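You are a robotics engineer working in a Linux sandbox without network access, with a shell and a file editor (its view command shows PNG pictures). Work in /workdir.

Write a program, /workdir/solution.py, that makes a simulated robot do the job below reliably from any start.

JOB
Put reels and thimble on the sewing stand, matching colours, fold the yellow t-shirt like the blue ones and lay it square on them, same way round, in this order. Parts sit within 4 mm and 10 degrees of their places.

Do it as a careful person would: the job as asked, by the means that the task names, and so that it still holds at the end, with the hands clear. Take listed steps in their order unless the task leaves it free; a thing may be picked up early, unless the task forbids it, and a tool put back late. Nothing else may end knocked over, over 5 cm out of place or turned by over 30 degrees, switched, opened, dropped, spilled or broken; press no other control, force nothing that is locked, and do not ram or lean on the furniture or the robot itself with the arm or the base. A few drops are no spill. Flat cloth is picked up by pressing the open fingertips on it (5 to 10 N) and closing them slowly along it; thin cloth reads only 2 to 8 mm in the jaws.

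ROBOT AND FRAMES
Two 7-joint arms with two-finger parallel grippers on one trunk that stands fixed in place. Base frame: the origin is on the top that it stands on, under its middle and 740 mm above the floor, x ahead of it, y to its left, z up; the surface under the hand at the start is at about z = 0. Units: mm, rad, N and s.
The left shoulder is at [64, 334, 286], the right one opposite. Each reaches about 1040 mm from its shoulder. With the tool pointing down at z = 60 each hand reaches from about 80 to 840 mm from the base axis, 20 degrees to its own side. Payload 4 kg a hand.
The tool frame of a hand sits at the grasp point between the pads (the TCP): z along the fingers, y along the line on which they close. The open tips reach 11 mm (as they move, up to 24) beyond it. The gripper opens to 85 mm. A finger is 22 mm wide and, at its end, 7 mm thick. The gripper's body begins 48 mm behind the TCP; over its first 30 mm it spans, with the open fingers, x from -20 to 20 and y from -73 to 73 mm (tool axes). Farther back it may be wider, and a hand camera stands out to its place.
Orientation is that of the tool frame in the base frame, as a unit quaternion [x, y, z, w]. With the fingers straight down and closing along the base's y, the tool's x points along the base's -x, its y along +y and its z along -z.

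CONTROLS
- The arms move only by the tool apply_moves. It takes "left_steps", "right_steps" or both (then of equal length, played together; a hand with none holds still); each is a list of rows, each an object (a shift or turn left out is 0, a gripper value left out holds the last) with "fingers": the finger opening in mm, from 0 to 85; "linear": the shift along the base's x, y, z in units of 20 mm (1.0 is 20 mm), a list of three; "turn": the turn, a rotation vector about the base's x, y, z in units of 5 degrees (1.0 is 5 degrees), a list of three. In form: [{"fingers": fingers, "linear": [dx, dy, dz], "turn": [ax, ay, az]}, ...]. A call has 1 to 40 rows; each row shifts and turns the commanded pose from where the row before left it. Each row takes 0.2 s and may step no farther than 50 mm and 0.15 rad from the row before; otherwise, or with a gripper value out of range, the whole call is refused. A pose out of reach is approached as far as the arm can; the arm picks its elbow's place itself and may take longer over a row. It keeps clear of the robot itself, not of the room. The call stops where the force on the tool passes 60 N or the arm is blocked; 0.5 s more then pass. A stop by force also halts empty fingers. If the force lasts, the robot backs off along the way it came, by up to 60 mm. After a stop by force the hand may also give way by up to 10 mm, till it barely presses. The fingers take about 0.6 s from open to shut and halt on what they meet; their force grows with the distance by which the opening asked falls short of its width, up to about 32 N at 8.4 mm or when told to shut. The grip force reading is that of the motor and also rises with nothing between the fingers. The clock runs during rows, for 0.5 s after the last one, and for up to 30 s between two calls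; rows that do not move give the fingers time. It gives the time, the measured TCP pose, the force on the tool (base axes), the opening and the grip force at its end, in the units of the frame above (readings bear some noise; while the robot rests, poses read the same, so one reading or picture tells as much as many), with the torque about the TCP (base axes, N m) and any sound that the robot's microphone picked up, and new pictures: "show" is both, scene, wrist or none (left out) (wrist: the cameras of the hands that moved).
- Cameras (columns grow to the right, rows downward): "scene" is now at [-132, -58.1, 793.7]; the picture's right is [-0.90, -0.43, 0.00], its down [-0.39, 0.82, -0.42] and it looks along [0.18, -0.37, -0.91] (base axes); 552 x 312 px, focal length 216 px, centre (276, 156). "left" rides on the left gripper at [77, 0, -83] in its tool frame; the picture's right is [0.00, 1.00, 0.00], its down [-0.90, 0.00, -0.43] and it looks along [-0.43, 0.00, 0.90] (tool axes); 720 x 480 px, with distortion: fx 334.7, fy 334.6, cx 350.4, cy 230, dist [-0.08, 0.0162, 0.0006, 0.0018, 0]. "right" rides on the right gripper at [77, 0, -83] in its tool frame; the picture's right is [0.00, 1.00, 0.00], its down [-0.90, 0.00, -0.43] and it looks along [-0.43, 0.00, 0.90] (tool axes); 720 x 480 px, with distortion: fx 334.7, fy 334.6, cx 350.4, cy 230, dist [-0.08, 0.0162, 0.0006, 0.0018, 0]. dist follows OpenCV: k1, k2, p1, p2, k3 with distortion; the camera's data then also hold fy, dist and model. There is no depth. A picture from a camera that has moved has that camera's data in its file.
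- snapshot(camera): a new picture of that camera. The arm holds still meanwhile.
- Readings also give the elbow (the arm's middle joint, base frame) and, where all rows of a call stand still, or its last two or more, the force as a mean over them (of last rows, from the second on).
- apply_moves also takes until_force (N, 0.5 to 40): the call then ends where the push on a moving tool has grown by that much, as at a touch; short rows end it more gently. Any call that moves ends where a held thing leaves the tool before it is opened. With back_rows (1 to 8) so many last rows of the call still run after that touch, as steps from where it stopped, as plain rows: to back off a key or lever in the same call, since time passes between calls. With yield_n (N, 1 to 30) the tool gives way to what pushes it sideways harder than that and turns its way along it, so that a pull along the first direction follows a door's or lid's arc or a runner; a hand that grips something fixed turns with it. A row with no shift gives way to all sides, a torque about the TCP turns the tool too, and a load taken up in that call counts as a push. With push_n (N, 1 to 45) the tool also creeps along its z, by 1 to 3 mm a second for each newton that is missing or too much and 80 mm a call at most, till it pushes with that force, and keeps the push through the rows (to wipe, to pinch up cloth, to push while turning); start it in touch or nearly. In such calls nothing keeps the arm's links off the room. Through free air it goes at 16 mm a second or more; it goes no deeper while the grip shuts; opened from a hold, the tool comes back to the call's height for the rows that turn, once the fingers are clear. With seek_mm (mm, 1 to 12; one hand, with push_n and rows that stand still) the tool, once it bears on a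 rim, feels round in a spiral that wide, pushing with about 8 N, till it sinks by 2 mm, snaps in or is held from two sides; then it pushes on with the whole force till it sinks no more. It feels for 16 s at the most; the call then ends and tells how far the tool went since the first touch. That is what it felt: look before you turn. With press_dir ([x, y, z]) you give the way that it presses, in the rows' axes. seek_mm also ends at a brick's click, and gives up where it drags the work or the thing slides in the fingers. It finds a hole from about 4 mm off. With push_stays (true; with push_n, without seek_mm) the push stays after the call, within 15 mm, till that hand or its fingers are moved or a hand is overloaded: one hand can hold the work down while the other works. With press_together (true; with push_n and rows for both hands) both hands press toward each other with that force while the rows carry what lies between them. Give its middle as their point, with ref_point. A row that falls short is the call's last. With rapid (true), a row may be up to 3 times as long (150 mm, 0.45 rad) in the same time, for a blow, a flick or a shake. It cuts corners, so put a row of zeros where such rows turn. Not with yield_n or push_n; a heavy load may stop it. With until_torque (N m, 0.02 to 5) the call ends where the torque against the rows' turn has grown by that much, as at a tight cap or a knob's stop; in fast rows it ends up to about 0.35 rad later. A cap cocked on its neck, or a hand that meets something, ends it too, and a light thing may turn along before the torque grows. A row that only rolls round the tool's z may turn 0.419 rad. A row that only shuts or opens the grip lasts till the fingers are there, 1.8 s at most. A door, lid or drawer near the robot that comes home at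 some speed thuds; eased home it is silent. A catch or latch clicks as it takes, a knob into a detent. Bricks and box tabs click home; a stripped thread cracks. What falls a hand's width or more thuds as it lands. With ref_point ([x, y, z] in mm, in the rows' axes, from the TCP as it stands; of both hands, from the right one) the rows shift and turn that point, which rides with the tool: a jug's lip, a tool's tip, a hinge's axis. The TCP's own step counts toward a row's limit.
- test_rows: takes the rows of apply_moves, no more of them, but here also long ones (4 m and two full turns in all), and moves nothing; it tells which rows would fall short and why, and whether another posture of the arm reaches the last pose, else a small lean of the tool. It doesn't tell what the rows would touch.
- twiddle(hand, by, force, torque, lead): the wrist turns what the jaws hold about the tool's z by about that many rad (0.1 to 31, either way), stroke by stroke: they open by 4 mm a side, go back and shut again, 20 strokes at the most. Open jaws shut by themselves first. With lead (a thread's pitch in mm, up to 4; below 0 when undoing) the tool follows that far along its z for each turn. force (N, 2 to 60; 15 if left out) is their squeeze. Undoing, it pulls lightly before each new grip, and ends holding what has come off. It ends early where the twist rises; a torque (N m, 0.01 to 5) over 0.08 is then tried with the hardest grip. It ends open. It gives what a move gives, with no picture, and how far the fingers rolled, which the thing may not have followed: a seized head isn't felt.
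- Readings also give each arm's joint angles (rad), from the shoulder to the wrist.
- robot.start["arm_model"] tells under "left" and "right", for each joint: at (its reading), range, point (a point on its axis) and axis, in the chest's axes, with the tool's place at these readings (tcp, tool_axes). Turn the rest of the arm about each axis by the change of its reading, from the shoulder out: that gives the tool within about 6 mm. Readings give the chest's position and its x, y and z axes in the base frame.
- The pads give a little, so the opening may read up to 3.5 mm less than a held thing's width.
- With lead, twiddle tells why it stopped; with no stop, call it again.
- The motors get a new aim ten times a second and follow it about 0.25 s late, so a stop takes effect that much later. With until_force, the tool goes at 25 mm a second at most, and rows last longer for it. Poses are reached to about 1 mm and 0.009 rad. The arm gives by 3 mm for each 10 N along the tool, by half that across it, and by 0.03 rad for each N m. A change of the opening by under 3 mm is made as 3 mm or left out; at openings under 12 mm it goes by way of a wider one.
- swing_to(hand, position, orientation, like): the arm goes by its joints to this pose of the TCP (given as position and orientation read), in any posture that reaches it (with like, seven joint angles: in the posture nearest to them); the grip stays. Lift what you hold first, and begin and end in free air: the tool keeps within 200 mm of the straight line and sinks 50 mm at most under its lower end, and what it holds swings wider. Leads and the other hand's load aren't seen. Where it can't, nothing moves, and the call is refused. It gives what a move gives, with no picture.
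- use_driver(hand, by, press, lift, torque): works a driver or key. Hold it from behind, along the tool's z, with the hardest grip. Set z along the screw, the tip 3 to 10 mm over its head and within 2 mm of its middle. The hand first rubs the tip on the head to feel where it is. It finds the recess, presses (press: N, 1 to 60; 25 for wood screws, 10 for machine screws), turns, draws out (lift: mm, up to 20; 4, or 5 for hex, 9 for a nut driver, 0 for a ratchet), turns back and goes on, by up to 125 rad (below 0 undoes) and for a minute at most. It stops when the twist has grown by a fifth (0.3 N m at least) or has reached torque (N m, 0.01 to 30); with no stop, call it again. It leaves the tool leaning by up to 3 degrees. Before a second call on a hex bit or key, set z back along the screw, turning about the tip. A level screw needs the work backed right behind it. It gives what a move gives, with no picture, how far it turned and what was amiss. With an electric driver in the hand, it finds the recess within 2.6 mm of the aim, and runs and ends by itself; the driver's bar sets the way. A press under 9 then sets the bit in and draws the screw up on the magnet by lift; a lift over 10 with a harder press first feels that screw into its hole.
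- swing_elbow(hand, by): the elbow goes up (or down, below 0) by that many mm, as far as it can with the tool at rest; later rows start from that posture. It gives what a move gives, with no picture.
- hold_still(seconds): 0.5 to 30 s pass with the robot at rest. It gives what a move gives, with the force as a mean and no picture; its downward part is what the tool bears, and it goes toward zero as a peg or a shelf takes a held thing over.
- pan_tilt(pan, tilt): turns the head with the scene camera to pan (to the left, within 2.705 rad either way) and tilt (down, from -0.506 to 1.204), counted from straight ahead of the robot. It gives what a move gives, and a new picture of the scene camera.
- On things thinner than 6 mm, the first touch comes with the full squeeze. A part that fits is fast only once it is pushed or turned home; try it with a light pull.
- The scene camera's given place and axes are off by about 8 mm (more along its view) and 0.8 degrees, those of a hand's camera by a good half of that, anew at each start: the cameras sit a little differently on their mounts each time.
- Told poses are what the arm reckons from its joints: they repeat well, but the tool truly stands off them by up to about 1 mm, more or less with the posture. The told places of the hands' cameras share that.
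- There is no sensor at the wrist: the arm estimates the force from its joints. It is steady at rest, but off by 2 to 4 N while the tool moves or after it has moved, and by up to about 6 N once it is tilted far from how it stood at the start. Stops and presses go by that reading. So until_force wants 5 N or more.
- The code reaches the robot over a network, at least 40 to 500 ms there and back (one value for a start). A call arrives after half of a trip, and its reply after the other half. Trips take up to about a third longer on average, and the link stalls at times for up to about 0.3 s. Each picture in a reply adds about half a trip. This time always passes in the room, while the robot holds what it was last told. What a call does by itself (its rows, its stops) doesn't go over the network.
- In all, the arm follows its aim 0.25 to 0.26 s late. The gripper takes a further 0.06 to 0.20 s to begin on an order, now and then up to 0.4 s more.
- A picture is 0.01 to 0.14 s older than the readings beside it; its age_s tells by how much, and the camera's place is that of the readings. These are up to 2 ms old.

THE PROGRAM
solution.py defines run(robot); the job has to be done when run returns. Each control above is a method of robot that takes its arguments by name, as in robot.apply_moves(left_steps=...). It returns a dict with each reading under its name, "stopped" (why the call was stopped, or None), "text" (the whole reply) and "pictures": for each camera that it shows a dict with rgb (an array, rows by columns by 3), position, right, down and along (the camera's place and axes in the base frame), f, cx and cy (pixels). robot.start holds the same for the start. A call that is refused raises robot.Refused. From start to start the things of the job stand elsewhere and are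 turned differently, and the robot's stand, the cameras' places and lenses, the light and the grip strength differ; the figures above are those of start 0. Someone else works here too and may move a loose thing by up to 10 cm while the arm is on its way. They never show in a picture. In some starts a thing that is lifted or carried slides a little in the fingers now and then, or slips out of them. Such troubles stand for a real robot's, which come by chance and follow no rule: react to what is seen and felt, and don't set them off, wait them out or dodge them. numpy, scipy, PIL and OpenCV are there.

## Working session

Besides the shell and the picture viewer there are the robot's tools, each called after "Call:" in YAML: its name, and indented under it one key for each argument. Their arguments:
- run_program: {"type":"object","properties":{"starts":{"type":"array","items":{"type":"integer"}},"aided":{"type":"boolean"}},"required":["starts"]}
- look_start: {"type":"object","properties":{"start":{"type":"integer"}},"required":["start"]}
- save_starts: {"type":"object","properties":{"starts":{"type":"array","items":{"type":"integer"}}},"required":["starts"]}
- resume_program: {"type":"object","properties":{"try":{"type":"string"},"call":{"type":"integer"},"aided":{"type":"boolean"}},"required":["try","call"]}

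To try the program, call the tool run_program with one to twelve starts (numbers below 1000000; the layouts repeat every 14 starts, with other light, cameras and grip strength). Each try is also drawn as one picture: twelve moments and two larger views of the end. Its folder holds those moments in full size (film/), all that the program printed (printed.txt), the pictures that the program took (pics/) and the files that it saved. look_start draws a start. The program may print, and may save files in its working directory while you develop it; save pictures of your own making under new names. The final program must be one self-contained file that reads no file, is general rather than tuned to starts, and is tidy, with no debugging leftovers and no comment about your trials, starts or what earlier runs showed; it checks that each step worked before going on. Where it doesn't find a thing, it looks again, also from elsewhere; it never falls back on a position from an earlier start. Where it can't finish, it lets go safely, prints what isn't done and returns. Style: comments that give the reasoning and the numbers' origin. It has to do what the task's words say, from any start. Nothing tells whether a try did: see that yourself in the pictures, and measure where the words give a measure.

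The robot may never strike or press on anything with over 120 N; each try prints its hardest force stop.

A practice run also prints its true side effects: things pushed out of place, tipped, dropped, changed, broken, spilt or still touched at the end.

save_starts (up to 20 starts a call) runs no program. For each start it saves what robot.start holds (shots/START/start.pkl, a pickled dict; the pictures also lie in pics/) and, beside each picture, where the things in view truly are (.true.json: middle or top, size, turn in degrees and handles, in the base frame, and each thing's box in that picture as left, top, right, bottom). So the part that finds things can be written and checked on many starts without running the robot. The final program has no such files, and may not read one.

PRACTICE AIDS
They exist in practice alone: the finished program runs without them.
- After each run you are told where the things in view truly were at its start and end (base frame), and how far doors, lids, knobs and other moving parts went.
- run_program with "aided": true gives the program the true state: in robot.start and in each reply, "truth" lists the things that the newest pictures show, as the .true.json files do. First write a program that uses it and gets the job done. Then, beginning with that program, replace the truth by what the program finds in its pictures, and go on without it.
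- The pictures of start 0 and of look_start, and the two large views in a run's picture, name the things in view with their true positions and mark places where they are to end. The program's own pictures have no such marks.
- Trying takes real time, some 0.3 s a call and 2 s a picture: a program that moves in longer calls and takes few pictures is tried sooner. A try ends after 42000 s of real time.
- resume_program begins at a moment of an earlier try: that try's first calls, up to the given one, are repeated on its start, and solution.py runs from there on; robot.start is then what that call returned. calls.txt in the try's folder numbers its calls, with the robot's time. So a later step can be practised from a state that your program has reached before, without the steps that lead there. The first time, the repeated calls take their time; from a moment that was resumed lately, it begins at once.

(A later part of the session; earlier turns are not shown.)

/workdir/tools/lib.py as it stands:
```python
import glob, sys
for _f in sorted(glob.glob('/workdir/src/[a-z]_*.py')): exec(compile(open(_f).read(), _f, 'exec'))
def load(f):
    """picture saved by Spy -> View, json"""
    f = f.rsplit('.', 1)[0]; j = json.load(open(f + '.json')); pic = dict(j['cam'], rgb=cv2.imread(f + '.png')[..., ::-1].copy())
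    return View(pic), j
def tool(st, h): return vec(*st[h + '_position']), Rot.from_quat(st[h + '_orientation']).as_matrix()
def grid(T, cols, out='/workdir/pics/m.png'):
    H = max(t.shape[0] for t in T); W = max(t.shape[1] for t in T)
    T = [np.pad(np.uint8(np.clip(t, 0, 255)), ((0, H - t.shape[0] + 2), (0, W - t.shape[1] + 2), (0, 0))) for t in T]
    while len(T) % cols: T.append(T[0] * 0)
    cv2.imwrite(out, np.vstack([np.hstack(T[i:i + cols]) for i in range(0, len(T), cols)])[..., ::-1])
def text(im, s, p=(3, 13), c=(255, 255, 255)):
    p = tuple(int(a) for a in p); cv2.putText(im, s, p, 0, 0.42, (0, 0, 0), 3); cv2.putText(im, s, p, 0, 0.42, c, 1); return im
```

View /workdir/pics/m.png

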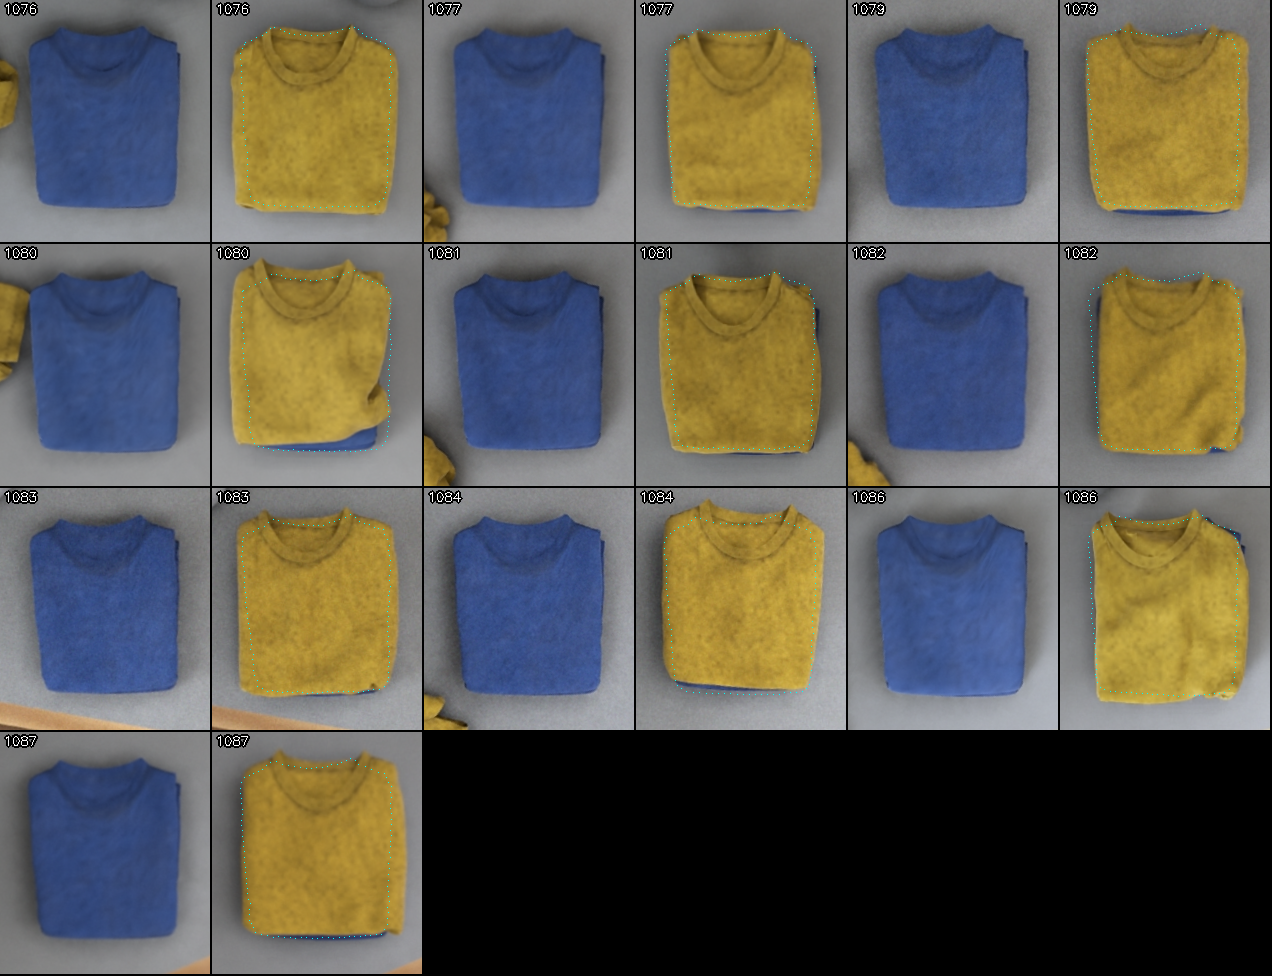

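View /workdir/runs/035_start1078/film.png

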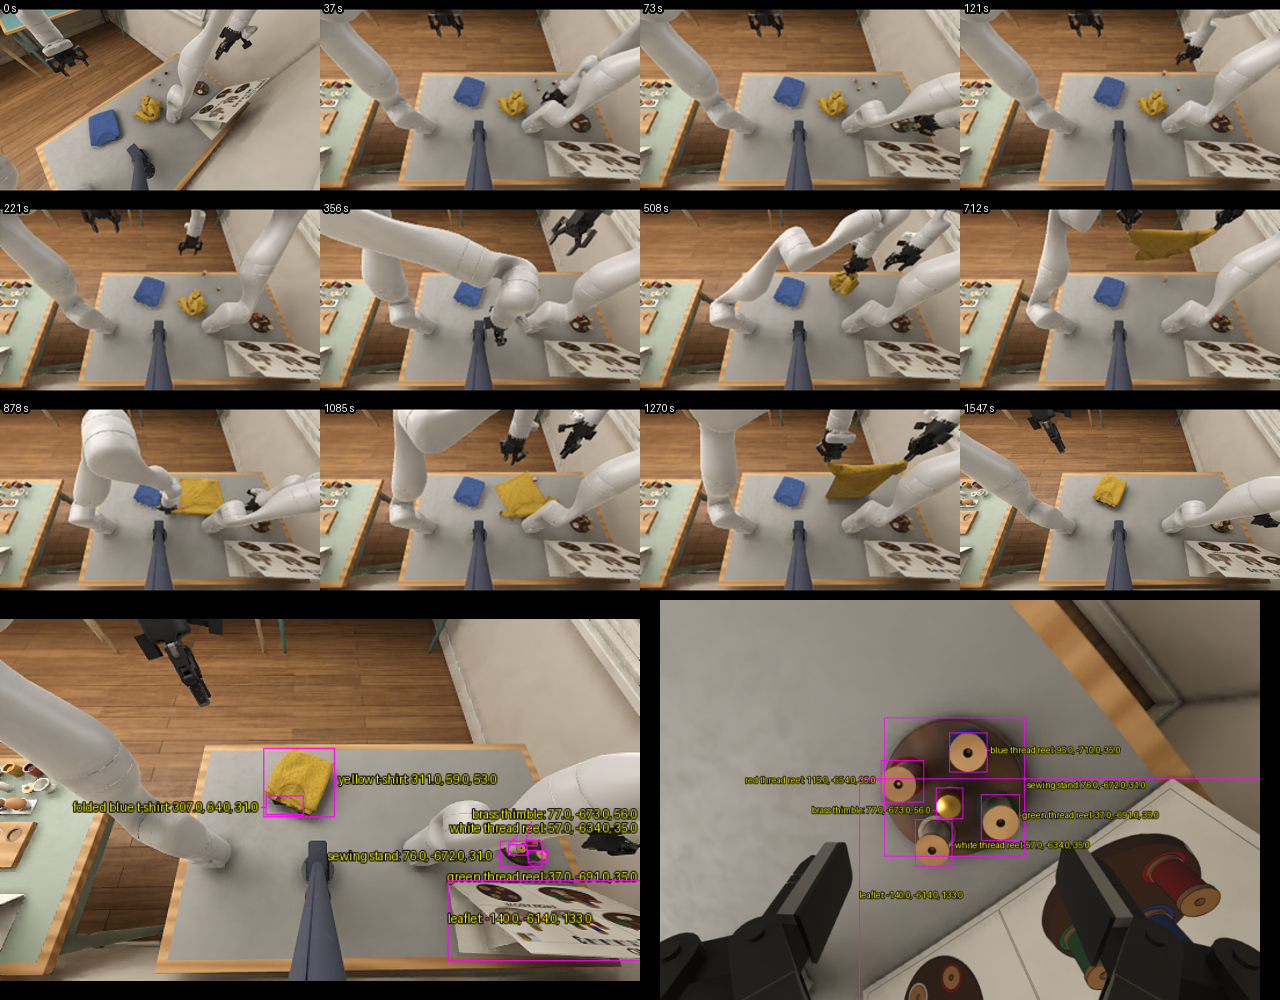

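View /workdir/runs/035_start1085/film.png

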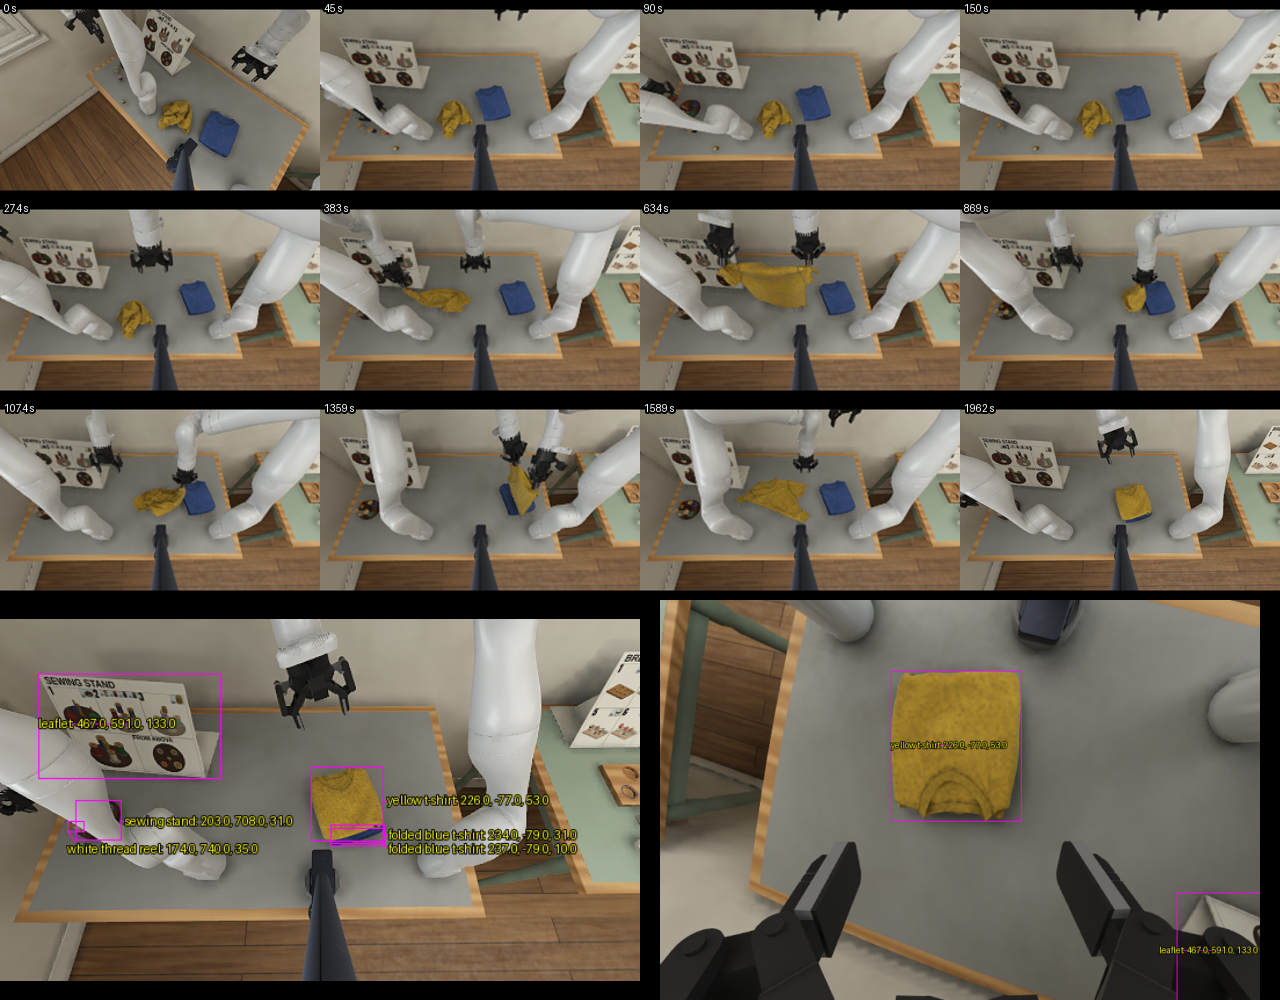

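```bash
cd /workdir && for s in 1080 1078 1085; do ls runs/035_start$s/pics/*.png | tail -22 | xargs -n1 basename | tr '\n' ' '; echo; done; tail -30 runs/035_start1080/calls.txt | cut -c1-100 | tr '\n' ';'; sed -n 140,179p src/g_outline.py; sed -n 1,110p src/i_shirt.py
```

```text
077_right.png 085_right.png 092_right.png 093_left.png 096_left.png 096_right.png 107_left.png 107_right.png 115_left.png 115_right.png 126_left.png 126_right.png 128_left.png 128_right.png 140_left.png 140_right.png 150_left.png 150_right.png 151_left.png 170_left.png 186_left.png 187_right.png 
474_right.png 477_left.png 491_left.png 508_left.png 509_right.png 511_left.png 511_right.png 512_left.png 512_right.png 514_right.png 516_left.png 516_right.png 517_left.png 517_right.png 518_right.png 520_right.png 521_right.png 534_right.png 537_right.png 538_right.png 544_right.png 550_right.png 
503_right.png 510_left.png 510_right.png 520_left.png 520_right.png 521_left.png 521_right.png 530_left.png 530_right.png 540_left.png 540_right.png 550_left.png 550_right.png 561_left.png 561_right.png 570_left.png 570_right.png 572_right.png 595_left.png 611_left.png 618_right.png 620_left.png 
121 328.6 s swing_elbow;122 332.6 s apply_moves;123 334.7 s apply_moves;124 342.6 s apply_moves;125 347.5 s apply_moves;126 349.4 s swing_elbow;127 353.5 s apply_moves;128 360.7 s apply_moves;129 362.0 s apply_moves;130 363.6 s apply_moves;131 367.3 s apply_moves;132 370.8 s apply_moves;133 373.9 s apply_moves;134 375.6 s apply_moves;135 377.4 s swing_elbow;136 380.8 s apply_moves;137 382.2 s apply_moves;138 385.9 s apply_moves;139 387.3 s apply_moves;140 388.5 s apply_moves;141 392.3 s apply_moves;142 393.8 s apply_moves;143 396.2 s apply_moves;144 399.7 s apply_moves;145 401.1 s apply_moves;146 402.3 s apply_moves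;147 405.9 s apply_moves;148 407.2 s apply_moves;149 410.7 s apply_moves;150 415.1 s apply_moves;        xs, (pose, value) = np.arange(-120, 121, 10), self.far_end(30)
        slope, offset = np.polyfit(xs, self.span(pose, xs)[1], 1)
        pose = vec(*placed((0, offset, 0), pose)[:2], pose[2] + slope)
        tops, fold = self.span(pose, xs)
        length = tops[np.abs(xs) < 25].min()
        if np.abs(fold).max() > 10 or not 190 < length < 223:
            log('   HALVED', round(value, 2), length, np.abs(fold).max())
            return None
        # The hem may peep out a little beyond the neck.
        darkness, x = max(self.neckline(vec(*placed((0, length - peep, 0), pose)[:2], pose[2]), 24) for peep in (0, 8))
        log('   HALVED', round(value, 2), length, np.abs(fold).max(), round(darkness, 3), x)
        return vec(*placed((x, length, 0), pose)[:2], pose[2]) if darkness * value > 0.016 else None

    def creases(self, pose, top):
        """How unevenly the cloth under y = top is shaded, in folds that are wider than its weave and narrower than 2 cm:
        0.016 to 0.036 where it is smooth, 0.05 with a pleat."""
        inside = np.float32(self.depths > 4)
        fine, coarse = (np.divide(*(cv2.GaussianBlur(image, (0, 0), blur / self.plan.cell) + 1e-6
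                                    for image in (self.plan.colour[..., 2] * inside, inside))) for blur in (2.5, 10))
        chest = (self.depths > 14) & (seen_from(self.plan.points, pose)[..., 1] < top)
        return (fine - coarse)[chest].std() if chest.any() else np.inf

    def flaws(self, pile, bare):
        """By how much the outline misses each rule for a neat fold on the pile, as a share of what is allowed.
        `bare` is the pile before it was covered; blue that now shows beyond both outlines has been pushed there."""
        rim = seen_from(self.rim, pile)[:, :2]
        off = rim - rim.mean(0)
        edges = np.array([[np.median(rim[sign * off[:, k] > np.abs(off[:, 1 - k]), k]) for k in (0, 1)] for sign in (-1, 1)])
        errors = edges - ((-FOLD_HALF, -FOLD_LENGTH), (FOLD_HALF, 2))
        necks = placed(combinations([edges[:, 0].mean()], edges[1, 1] + (-16, -8, 0), [0]), pile)
        lines = [self.neckline(vec(*neck[:2], pile[2]), 15)[0] for neck in necks]
        pushed = (self.plan.kinds == BLUE) & (np.maximum(self.depths, bare.depth(self.plan.points)) < -12)
        log('   EDGES', errors.ravel(), np.abs(edges - (rim.min(0), rim.max(0))).ravel(), np.array(lines) * 1000)
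        # The job allows 25 mm and, for what sticks out, 15 mm; a fifth is kept for the error of measuring.
        # The blue shirts' rounded sides leave their size open by 0 to 10 mm more, which narrows that window to 5 +- 16.
        return {"edges": np.abs(errors).max() / 20, "size": np.abs(errors[1] - errors[0] - 5).max() / 16,
                "sticking out": np.abs(edges - (rim.min(0), rim.max(0) - (0, 10))).max() / 12,
                "corners": -self.depth(placed(FOLDED, pile)).min() / 25, "creases": self.creases(pile, edges[1, 1] - 75) / 0.038,
                "collar": 0.018 / max(*lines, 1e-3),
                "pile moved": pushed.sum() * self.plan.cell ** 2 / FOLD_LENGTH / (25 - 12)}


# ---------------------------------------------------------------- folding

# Where the folds are pinched.  A pinch gathers up some cloth, so they lie a little off the blue shirts' sizes.
WAIST = 218.0       # from the hem
SIDE_FOLD = 85.0    # from the middle of the neck


class Folding:
    """Spreads the yellow shirt, folds its hem under, and folds its sides under while laying it on the pile.

    Every stage is a pinch with both hands, a lift and a lay; what comes next is decided anew from pictures.
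    """

    def __init__(self, scene):
        self.scene, self.body, self.pair = scene, scene.body, Pair(scene)
        self.brink = scene.table.edges[1, 0] + Table.RIM - 5   # where cloth begins to bend over the front edge
        self.spots, self.pile, self.home, self.lane = scene.cloth, None, None, None
        self.stale = 0      # grows with each stage and mishap since the shirt was last taken up as a heap
        self.leeway = 0

    # ---- looking

    def roughly(self, name):
        """Where the pile or the shirt is thought to be.  The note is used up: if it was wrong, the top is searched."""
        if name not in self.spots:
            self.scene.note_cloth(self.scene.survey())
        self.body.room.things.pop("shirt", None)
        if name not in self.spots:
            raise Trouble(f"the {name} is not to be seen")
        return at(self.spots.pop(name))

    def view_pile(self, spot, kind):
        """The top shirt's outline, at the height where its rounded sides are widest.  The yellow
        one stands highest at its lower edge, so the camera goes nearly over that edge."""
        z, slant, sides = (PILE_HEIGHT + 14, 0.18, [self.pile[2] - np.pi / 2]) if kind == YELLOW else (PILE_HEIGHT - 4, 0, YAWS)
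        return Patch([self.scene.look_at(at(spot, z), slant, 430, sides, (0.27, 0.27))], spot, kind, z)

    def find_pile(self, kind=BLUE):
        """Measures the pile's pose from its outline, which it gives too.  Being nearly square, a pile that has
        been nudged fits as well a quarter turn off, so it is looked for near its known turn."""
        spot, yaws = self.roughly("pile"), (0, 2 * np.pi) if self.pile is None else self.pile[2] + vec(-0.7, 0.7)
        for _ in range(2):
            patch = self.view_pile(spot, kind)
            pose, score = patch.matches(lambda *trial: patch.fit(FOLDED, *trial), 14 if kind == YELLOW else 4, yaws)[0]
            log('   PILE', pose * (1, 1, 57.3), round(score, 2))
            if score > 0.3 and norm(at(patch.middle - spot)) < 50:
                self.note_pile(pose)
                return patch
            spot = patch.middle
        raise Trouble("the pile's outline is not clear")

    def note_pile(self, pose):
        spots = placed(combinations((-62, 0, 62), (-25, -78, -132, -185), [0]), pose)
        self.pile, self.spots["pile"] = pose, spots.mean(0)
        self.body.room.things["pile"] = [(x, y, 38, PILE_HEIGHT + 3) for x, y, _ in spots]

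    def look(self):
        for _ in range(3):
            spot = self.roughly("shirt")
            patch = Patch(self.scene.overlook(spot), spot, YELLOW, brink=self.brink)
            self.spots["shirt"] = patch.middle
            if norm(patch.middle - spot) < 70:
                break
        hanging = patch.rim[patch.rim[:, 0] > self.brink + 8]
        if len(hanging) > 40:
            outside = self.scene.look_at(vec(self.brink + Plan.BEND, hanging[:, 1].mean(), -40), 0.85, 330, [0])
            patch = Patch(patch.views + [outside], spot, YELLOW, brink=self.brink)
        return patch

    # ---- the pile

    def stroke(self, middle, shift):
        """How to slide the pile from a place along one of its axes: (cost, hand, waypoints).
        Two fingertips on the lower shirt's side keep it square."""
        body, length, along = self.body, norm(shift), unit(shift)
        # The fingers lean so that they stay clear of a shirt on top; their corners are 10 mm ahead then.
        touch = middle - (12 + (FOLD_HALF if abs(along @ toward(self.pile[2])) > 0.7 else FOLD_LENGTH / 2)) * along
        keys = [Key(at(touch + d * along, z), leaning(bearing(along), 0.55), 85, (25, 2, 25), finger_reach(85), z > 20)
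                for d, z in ((-30, 130), (-30, 9), (length, 9), (length - 30, 9), (length - 30, 130))]
        del body.room.things["pile"]
        options = [(sum(body.posture(h, key)[1] for key in keys), h, keys) for h in HANDS]
        self.note_pile(self.pile)
        return cheapest(options)

    def push(self, goal, kind):
        """Slides the pile, whose top shirt has this colour, till its middle is near a goal."""
        body = self.body
        for _ in range(5):
            middle, axes = placed((0, -FOLD_LENGTH / 2, 0), self.pile), turn(UP, self.pile[2]).T[:2]
            shift = max(((goal - middle) @ axis * axis for axis in axes), key=norm)
            cost, hand, keys = self.stroke(middle, shift)
            log('   PUSH', hand, shift, round(cost, 2))
            if norm(shift) < 28 or cost > 2:
                return
            body.make_way(hand, keys)
            body.travel(hand, keys[0])
            del body.room.things["pile"]
            try:
                body.move({hand: keys[1:]}, step=14)
            finally:
                self.note_pile(self.pile + shift)
                self.find_pile(kind)
        raise Trouble("the pile does not slide as it should")

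    def parking(self):
        """Where the pile is best kept for the time of the work."""
        near, far = sorted((at(arm.shoulder) for arm in self.body.arm.values()), key=lambda foot: norm(foot - self.home))
        # Beyond an arm's foot it is out of the other arm's reach: 88 cm, with the fingers leaning by 45 degrees.
```

View /workdir/runs/035_start1080/film.png

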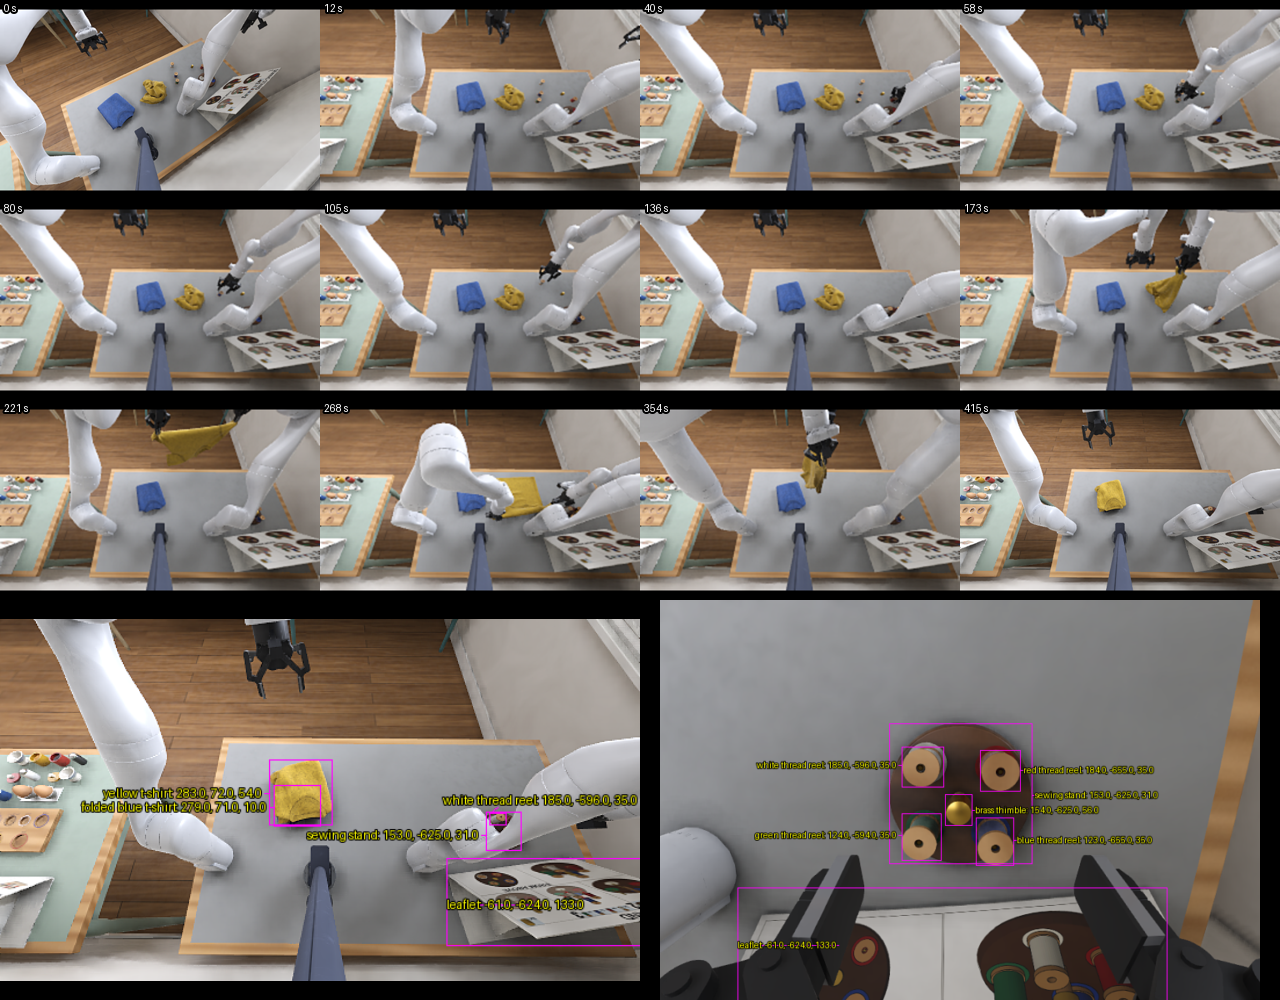

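```bash
cd /workdir && sed -n 1,75p src/g_outline.py; cat src/y_run.py; sed -n 1,235p src/c_camera.py | grep -n "class \|def \|bias\|correct" 
```

```text
# ---------------------------------------------------------------- seeing the shirts

# A shirt's frame has its origin at the back of the neck, x across and y toward the collar.
# All sizes are measured in pictures.  Outlines run clockwise.
SHIRT_LENGTH, SHIRT_HALF = 405.0, 158.0     # from the neck to the hem, and to the side
FOLD_LENGTH, FOLD_HALF = 201.0, 89.0        # the same for a folded blue shirt


def mirrored(*half):
    """An outline from the points on its side of positive x."""
    half = np.array([at(p) for p in half])
    return np.vstack([half[::-1] * (-1, 1, 1), half])


COLLAR = mirrored((0.5, 1), (30, 4), (52, 11), (62, 2), (FOLD_HALF, -10))
FOLDED = np.vstack([COLLAR, -mirrored((FOLD_HALF, FOLD_LENGTH), (FOLD_HALF, 25))])
SLEEVE = np.array([at(p) for p in ((FOLD_HALF, -10), (150, -37), (252, -96), (202, -176), (165, -169), (167, -240))])


class Patch:
    """The largest piece of cloth of one colour, as it looks from above."""

    def __init__(self, views, middle, kind, z=4.0, brink=np.inf):
        self.views, self.plan = views, Plan(views, middle, 400, z=z, brink=brink)
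        mask = self.plan.patch(self.plan.kinds & kind > 0)
        self.area = mask.sum() * self.plan.cell ** 2
        if self.area < 4000:
            raise Trouble("a shirt is not to be seen")
        cells = np.where(mask, ndimage.distance_transform_edt(mask) - 0.5, 0.5 - ndimage.distance_transform_edt(~mask))
        self.depths = np.float32(cells * self.plan.cell)
        self.rim = self.plan.contour(mask)
        self.middle = (self.rim.min(0) + self.rim.max(0)) / 2

    def depth(self, points):
        """How far inside the outline points are."""
        return sample(self.depths, self.plan.cells(points))

    def inner(self, depth):
        return self.plan.points[self.depths > depth]

    def fit(self, corners, poses, slack):
        """Which share of an edge lies within about `slack` mm of the outline, and runs along it."""
        points, along = outline(corners, 7, closed=False)
        inner, outer = (self.depth(placed(points + d * np.cross(along, UP), poses)) for d in (3, -3))
        return (np.exp(-((inner + outer) / 2 / slack) ** 2) * np.clip((inner - outer) / 6, 0, 1) ** 2).mean(-1)

    def matches(self, score, slack, yaws=(0, 2 * np.pi)):
        """The frames, with their origins on the outline, that score best, and their scores; the best comes first."""
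        poses = np.array([(*p[:2], yaw) for p in self.rim[::len(self.rim) // 300 + 1] for yaw in np.arange(*yaws, 0.08)])
        seeds = peaks(poses, score(poses, 1.8 * slack), -1, 25)[:6]
        return sorted((climb(lambda trials: score(trials, slack), seed, (7, 7, 0.08)) for seed in seeds), key=lambda fit: -fit[1])

    def collar(self, yaws=(0, 2 * np.pi)):
        """The shirt's frame, and the face that shows there: 1 is the front, -1 the back, 0 no collar."""
        def score(poses, slack):
            # The collar's ends stand out like two horns, which chance edges lack.
            horns = (self.depth(placed(mirrored((51, 5)), poses)).min(-1)
                     - self.depth(placed(mirrored((15, 5), (69, 5)), poses)).max(-1))
            sleeves = [[self.fit((edge * (side, 1, 1))[::side], poses, 2.2 * slack)
                        for edge in (SLEEVE[:3], SLEEVE[2:4], SLEEVE[3:])] for side in (1, -1)]
            return self.fit(COLLAR, poses, slack) + 0.05 * np.clip(horns, -2, 6) + np.cbrt(np.prod(sleeves, 1)).max(0)

        fits = self.matches(score, 4, yaws)
        lines = [self.neckline(pose)[0] if value > 0.55 else 0 for pose, value in fits]
        log('   COLLAR', *[f'{p * (1, 1, 57.3)} {v:.2f} {n:.3f};' for (p, v), n in zip(fits, lines) if v > 0.55 or v == fits[0][1]])
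        if max(lines) > 0.025:
            return fits[np.argmax(lines)][0], 1
        # Chance edges score up to 0.86.
        return fits[0][0], int(fits[0][1] > 0.87) * (1 if lines[0] > 0.009 else -1)

    def neckline(self, pose, play=6):
        """How dark the best U-shaped line under the neck is (0.04 on a smooth front, 0.004 at most on the back),
        and the x of its middle, which is looked for within `play` mm."""


# ---------------------------------------------------------------- the job

def run(robot):
    scene = Scene(robot)
    parts, folded, restored = [*THREADS, "thimble"], False, True
    try:
        sewing = Sewing(scene, scene.body.persist(scene.explore))
        parts = sewing.run()
        if sewing.stand:
            scene.body.room.things["stand"] = [(*sewing.stand.middle[:2], 72, 80)]  # cloth keeps a wider berth than fingers
        folding = Folding(scene)
        folded, restored = folding.run(), False
        restored = folding.restore(folded)
        parts = sewing.run(doubt=True)  # the shirt may have brushed the stand
    except Trouble as trouble:
        print("Stopped:", trouble)
    if parts:
        print("Not on the stand:", ", ".join(name if name == "thimble" else name + " reel" for name in parts))
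    if not folded:
        print("The yellow t-shirt does not lie folded on the pile.")
    if not restored:
        print("The pile is not back where it was.")
10:def kinds(colour):
21:def sample(image, uv):
28:def outline(corners, spacing, closed=True):
39:class View:
42:    def __init__(self, picture):
60:    def corrected(self, fix):
67:    def _bend(self, xy):
75:    def project(self, points):
80:    def rays(self, uv):
86:    def ground(self, uv, z=0.0):
91:    def shows(self, uv):
97:    def cover(self, corners):
103:    def hide(self, centres, radii):
126:def mount_fix(view, light, tcp, R):
132:    def refine(fix):
137:                uv = view.corrected(fix).project(pad)
145:            def misfit(x):
146:                shown = [view.corrected(x * MOUNT_ERROR).project(pad).mean((0, 1)) for pad in pads]
156:class Eyes:
157:    """Takes pictures, corrects the hand cameras' poses and masks the robot itself."""
159:    def __init__(self, body):
167:    def look(self, camera):
170:    def view(self, camera, picture):
178:            view = view.corrected(self.fix[camera])
194:class Plan:
199:    def __init__(self, views, middle, half, cell=2.0, z=4.0, brink=np.inf):
219:    def world(self, cells):
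223:    def cells(self, points):
226:    def patch(self, mask):
233:    def contour(self, mask):
```

View /workdir/runs/035_start1080/pics/186_left.png

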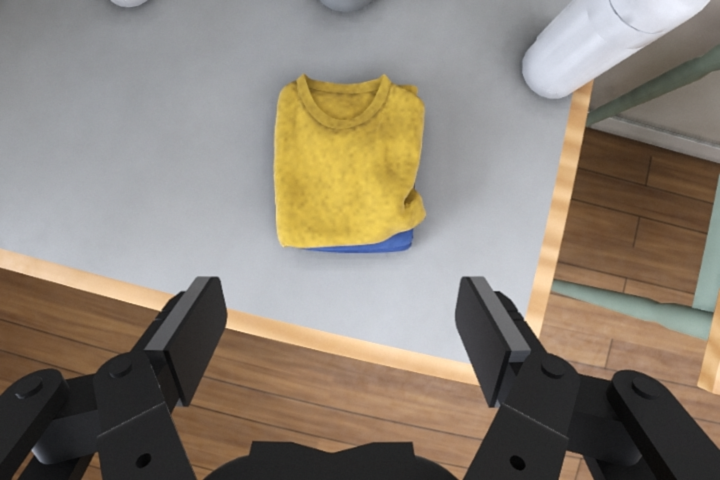

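```bash
cd /workdir && sed -n 39,66p src/c_camera.py; sed -n 110,192p src/c_camera.py; cat runs/035_start1080/pics/186_left.json; echo; grep -n "CAMERA\|LENS" src/a_base.py src/b_motion.py src/e_scene.py; cat tools/crease.py | head -40
```

```text
class View:
    """A picture with its camera's pose and lens."""

    def __init__(self, picture):
        self.rgb = np.float32(picture["rgb"])
        self.eye = vec(*picture["position"])
        self.R = Rot.from_matrix(np.array([picture[k] for k in ("right", "down", "along")]).T).as_matrix()
        self.focal = vec(picture["f"], picture.get("fy", picture["f"]))
        self.centre = vec(picture["cx"], picture["cy"])
        self.dist = vec(*picture.get("dist", [0] * 5))
        # Colours are kept as log(R/G), log(G/B) and log brightness, each taken
        # against the picture's grey parts: that removes colour cast and exposure.
        logs = np.log(cv2.GaussianBlur(self.rgb, (0, 0), 0.8) + 4)
        self.colour = np.dstack([logs[..., 0] - logs[..., 1], logs[..., 1] - logs[..., 2], logs.max(2)])
        some = self.colour[::4, ::4].reshape(-1, 3)
        grey = some[(np.abs(some[:, :2]).max(1) < 0.25) & (some[:, 2] > np.percentile(some[:, 2], 30))]
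        self.colour -= np.median(grey, 0) if len(grey) > 200 else np.float32([0, 0, 4.9])
        glare = logs[..., 0] > np.log(250)     # where red is overexposed, there is more of it than it reads
        self.colour[glare, 0] = np.maximum(self.colour[glare, 0], 0)
        self.kinds = np.pad(kinds(self.colour)[3:-3, 3:-3], 3)

    def corrected(self, fix):
        """The same picture from a camera that is shifted by fix[:3] and turned by fix[3:] in its own axes."""
        view = copy(self)
        view.eye = self.eye + self.R @ fix[:3]
        view.R = self.R @ Rot.from_rotvec(fix[3:]).as_matrix()
        return view

                        for c, r in zip(centres[k:k + 2], radii[k:k + 2])]
                self.cover(np.vstack(rims))


# A hand camera is off by about 4.5 mm and 0.45 degrees (data sheet).
MOUNT_ERROR = vec(4.5, 4.5, 6, 0.008, 0.008, 0.008)
# Edges of one wide-open finger in the tool frame, each running so that the lighter
# side is on the same hand.  The finger is 22 mm wide and 7 mm thick, stands
# 42.5 mm off the axis and ends 11 mm beyond the TCP; its corners are rounded by
# about 0.7 mm.  The first three edges frame its light flank beside 2 mm of rubber;
# the others are the rubber's outline.
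PAD_EDGES = (((10.3, 49.8, -0.6), (10.3, 49.8, -24.6)), ((10.3, 49, -25.6), (10.3, 45, -25.6)),
             ((10.3, 44.55, -24.6), (10.3, 44.55, 7.4)),
             ((6.3, 42.5, 10.4), (-6.7, 42.5, 10.4)), ((-11, 42.7, 4.4), (-11, 42.7, -24.6)))


def mount_fix(view, light, tcp, R):
    """How a hand camera truly sits, from where the dark pads are in `light`, its mean log picture."""
    share = np.linspace(0, 1, 10)[:, None]
    edges = np.array([vec(*a) + share * (vec(*b) - a) for a, b in PAD_EDGES])
    pads = [tcp + (edges * (1, side, 1)) @ R.T for side in (1, -1)]

    def refine(fix):
        for span, step in ((42, 1.0), (4, 0.25), (1.5, 0.125)):
            shifts = np.mgrid[-span:span + step:step, -span:span + step:step].reshape(2, -1).T[:, None]
            found, total = [], 0
            for side, pad in zip((1, -1), pads):
                uv = view.corrected(fix).project(pad)
                outward = (side * unit(np.gradient(uv, axis=1))[..., ::-1] * (-1, 1)).reshape(-1, 2)
                spots = uv.reshape(-1, 2) + shifts
                contrast = sample(light, spots + 1.2 * outward) - sample(light, spots - 1.2 * outward)
                scores = (contrast / np.sqrt(np.abs(contrast) + 0.05)).sum(1)
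                found.append(spots[scores.argmax()].mean(0))
                total += scores.max()

            def misfit(x):
                shown = [view.corrected(x * MOUNT_ERROR).project(pad).mean((0, 1)) for pad in pads]
                return np.append((np.array(shown) - found) / 0.4, x)

            fix = least_squares(misfit, fix / MOUNT_ERROR).x * MOUNT_ERROR
        return -total, fix

    # A shift along the view changes the pads' size, which sliding the edges about cannot undo.
    return cheapest(refine(vec(0, 0, along, 0, 0, 0)) for along in (-10, 0, 10))[1]


class Eyes:
    """Takes pictures, corrects the hand cameras' poses and masks the robot itself."""

    def __init__(self, body):
        self.body = body
        self.lights = {h: [] for h in HANDS}
        self.fix = {h: np.zeros(6) for h in HANDS}
        self.leaflet = np.zeros((0, 3))
        for hand in HANDS:
            self.view(hand, body.state["pictures"][hand])

    def look(self, camera):
        return self.view(camera, self.body.call("snapshot", camera=camera)["pictures"][camera])

    def view(self, camera, picture):
        body, view = self.body, View(picture)
        if camera in HANDS:
            tcp, R, half = body.position(camera), body.axes(camera), body.opening(camera) / 2
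            if half > 42 and len(self.lights[camera]) < 6:
                # In the mean of several pictures the background blurs and the pads stay sharp.
                self.lights[camera].append(view.colour[..., 2])
                self.fix[camera] = mount_fix(view, np.mean(self.lights[camera], 0), tcp, R)
            view = view.corrected(self.fix[camera])
            for side in (1, -1):
                finger = np.array([(0, half + 4, finger_reach(2 * half) - 6), (0, half + 7, -22),
                                   (0, half + 10, -40), (0, 50, -70), (0, 0, -75)])
                view.hide(tcp + (finger * (1, side, 1)) @ R.T, (13, 15, 20, 30, 36))
            view.kinds[430:] = 0
        for hand, arm in body.arm.items():
            balls = body.balls(hand)
            chain = [0, 3, 6] if hand == camera else [0, 3, 6, 8, 12, 15, 13, 14, 16, 17]
            view.hide(np.vstack([at(arm.shoulder, 30), arm.shoulder, balls[chain]]),
                      np.append((50, 55), arm.radius[chain] + 12))
        view.hide(np.array([(25, 0, 40), (10, 0, 110), *map(on_mast, (200, 450, 650))]), (62, 62, 28, 28, 28))
        view.cover(self.leaflet)
        return view

{"position": [361.8, 88.0, 479.4], "right": [-0.2279, 0.9737, -0.0023], "down": [0.9737, 0.2279, -0.0029], "along": [-0.0022, -0.0029, -1.0], "f": 334.7, "cx": 350.4, "cy": 230.0, "fy": 334.6, "dist": [-0.08, 0.0162, 0.0006, 0.0018, 0], "model": "radial", "age_s": 0.032}
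src/e_scene.py:7:CAMERA = vec(77, 0, -83)    # a hand camera's place in its tool frame
src/e_scene.py:17:    return Key(spot - R @ (CAMERA + distance * vec(-np.sin(angle), 0, np.cos(angle))), R, fingers)
src/e_scene.py:67:            lean = 0.45 - np.arctan2(x + CAMERA[0] - self.table.middle[0], 500) if yaw == 0 else 0.15
exec(open('/workdir/tools/lib.py').read())
log = lambda *a: None
S = pickle.load(open('/tmp/ends.pkl', 'rb')); R = []
for l, vd, pile in S:
    v = View.__new__(View); v.__dict__ = vd
    try: P = Patch([v], placed((0, -100, 0), pile), YELLOW, PILE_HEIGHT + 14)
    except Trouble: continue
    fl = P.flaws(pile, P); fl.pop('pile moved')
    rim = seen_from(P.rim, pile)[:, :2]; off = rim - rim.mean(0)
    edges = np.array([[np.median(rim[sign * off[:, k] > np.abs(off[:, 1 - k]), k]) for k in (0, 1)] for sign in (-1, 1)])
    face = (P.depths > 14) & (seen_from(P.plan.points, pile)[..., 1] < edges[1, 1] - 75)
    light = P.plan.colour[..., 2]
    inside = np.float32(P.depths > 4)
    bl = lambda s: cv2.GaussianBlur(light * inside, (0, 0), s / 2) / (cv2.GaussianBlur(inside, (0, 0), s / 2) + 1e-6)
    d = bl(2.5) - bl(10)
    m1 = np.percentile(np.abs(d[face]), 95); m2 = d[face].std(); m3 = (d[face] < -0.06).sum() * 4
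    cor = -P.depth(placed(combinations(edges[:, 0], [edges[0, 1]], [0]), pile)).min()
    pts = placed(np.dstack([*np.meshgrid(np.arange(-120, 121, 1.55), np.arange(35, -235, -1.55))] + [np.full((175, 156), 56)]), pile)
    im = np.uint8(np.clip(sample(v.rgb * (140 / np.median(v.rgb[np.abs(v.colour).max(2) < .1], 0)).astype(np.float32), v.project(pts)), 0, 255)).copy()
    text(im, l); text(im, f'{m1*1000:.0f} {m2*1000:.0f} {m3} c{cor:.0f} f{max(fl.values()):.1f}', (3, 171))
    R.append((m2, im, max(fl.values())))
R = [r for r in R if r[2] < 1.45]
R.sort(key=lambda r: -r[0]); print(len(R), np.int_([r[0] * 1000 for r in R])); grid([r[1] for r in R[:40]], 8)
```

```bash
cd /workdir && cat > /tmp/lastpics.py <<'E'
exec(open('/workdir/tools/lib.py').read())
T=[]
for s,n in ((1078,18),(1085,6)):
    fs = sorted(f for f in glob.glob(f'/workdir/runs/035_start{s}/pics/*.png') if 'scene' not in f)
    fs = fs[-26:-8] if s==1078 else fs[-n:]
    for f in fs:
        im = cv2.resize(cv2.imread(f)[..., ::-1], (240,160), interpolation=cv2.INTER_AREA).copy(); j=json.load(open(f[:-4]+'.json'))
        T.append(text(im, f'{s} '+f.split('/')[-1][:-4]+' z%d'%j['position'][2]))
grid(T,6)
E
python3 /tmp/lastpics.py
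```

```text
(no output)
```

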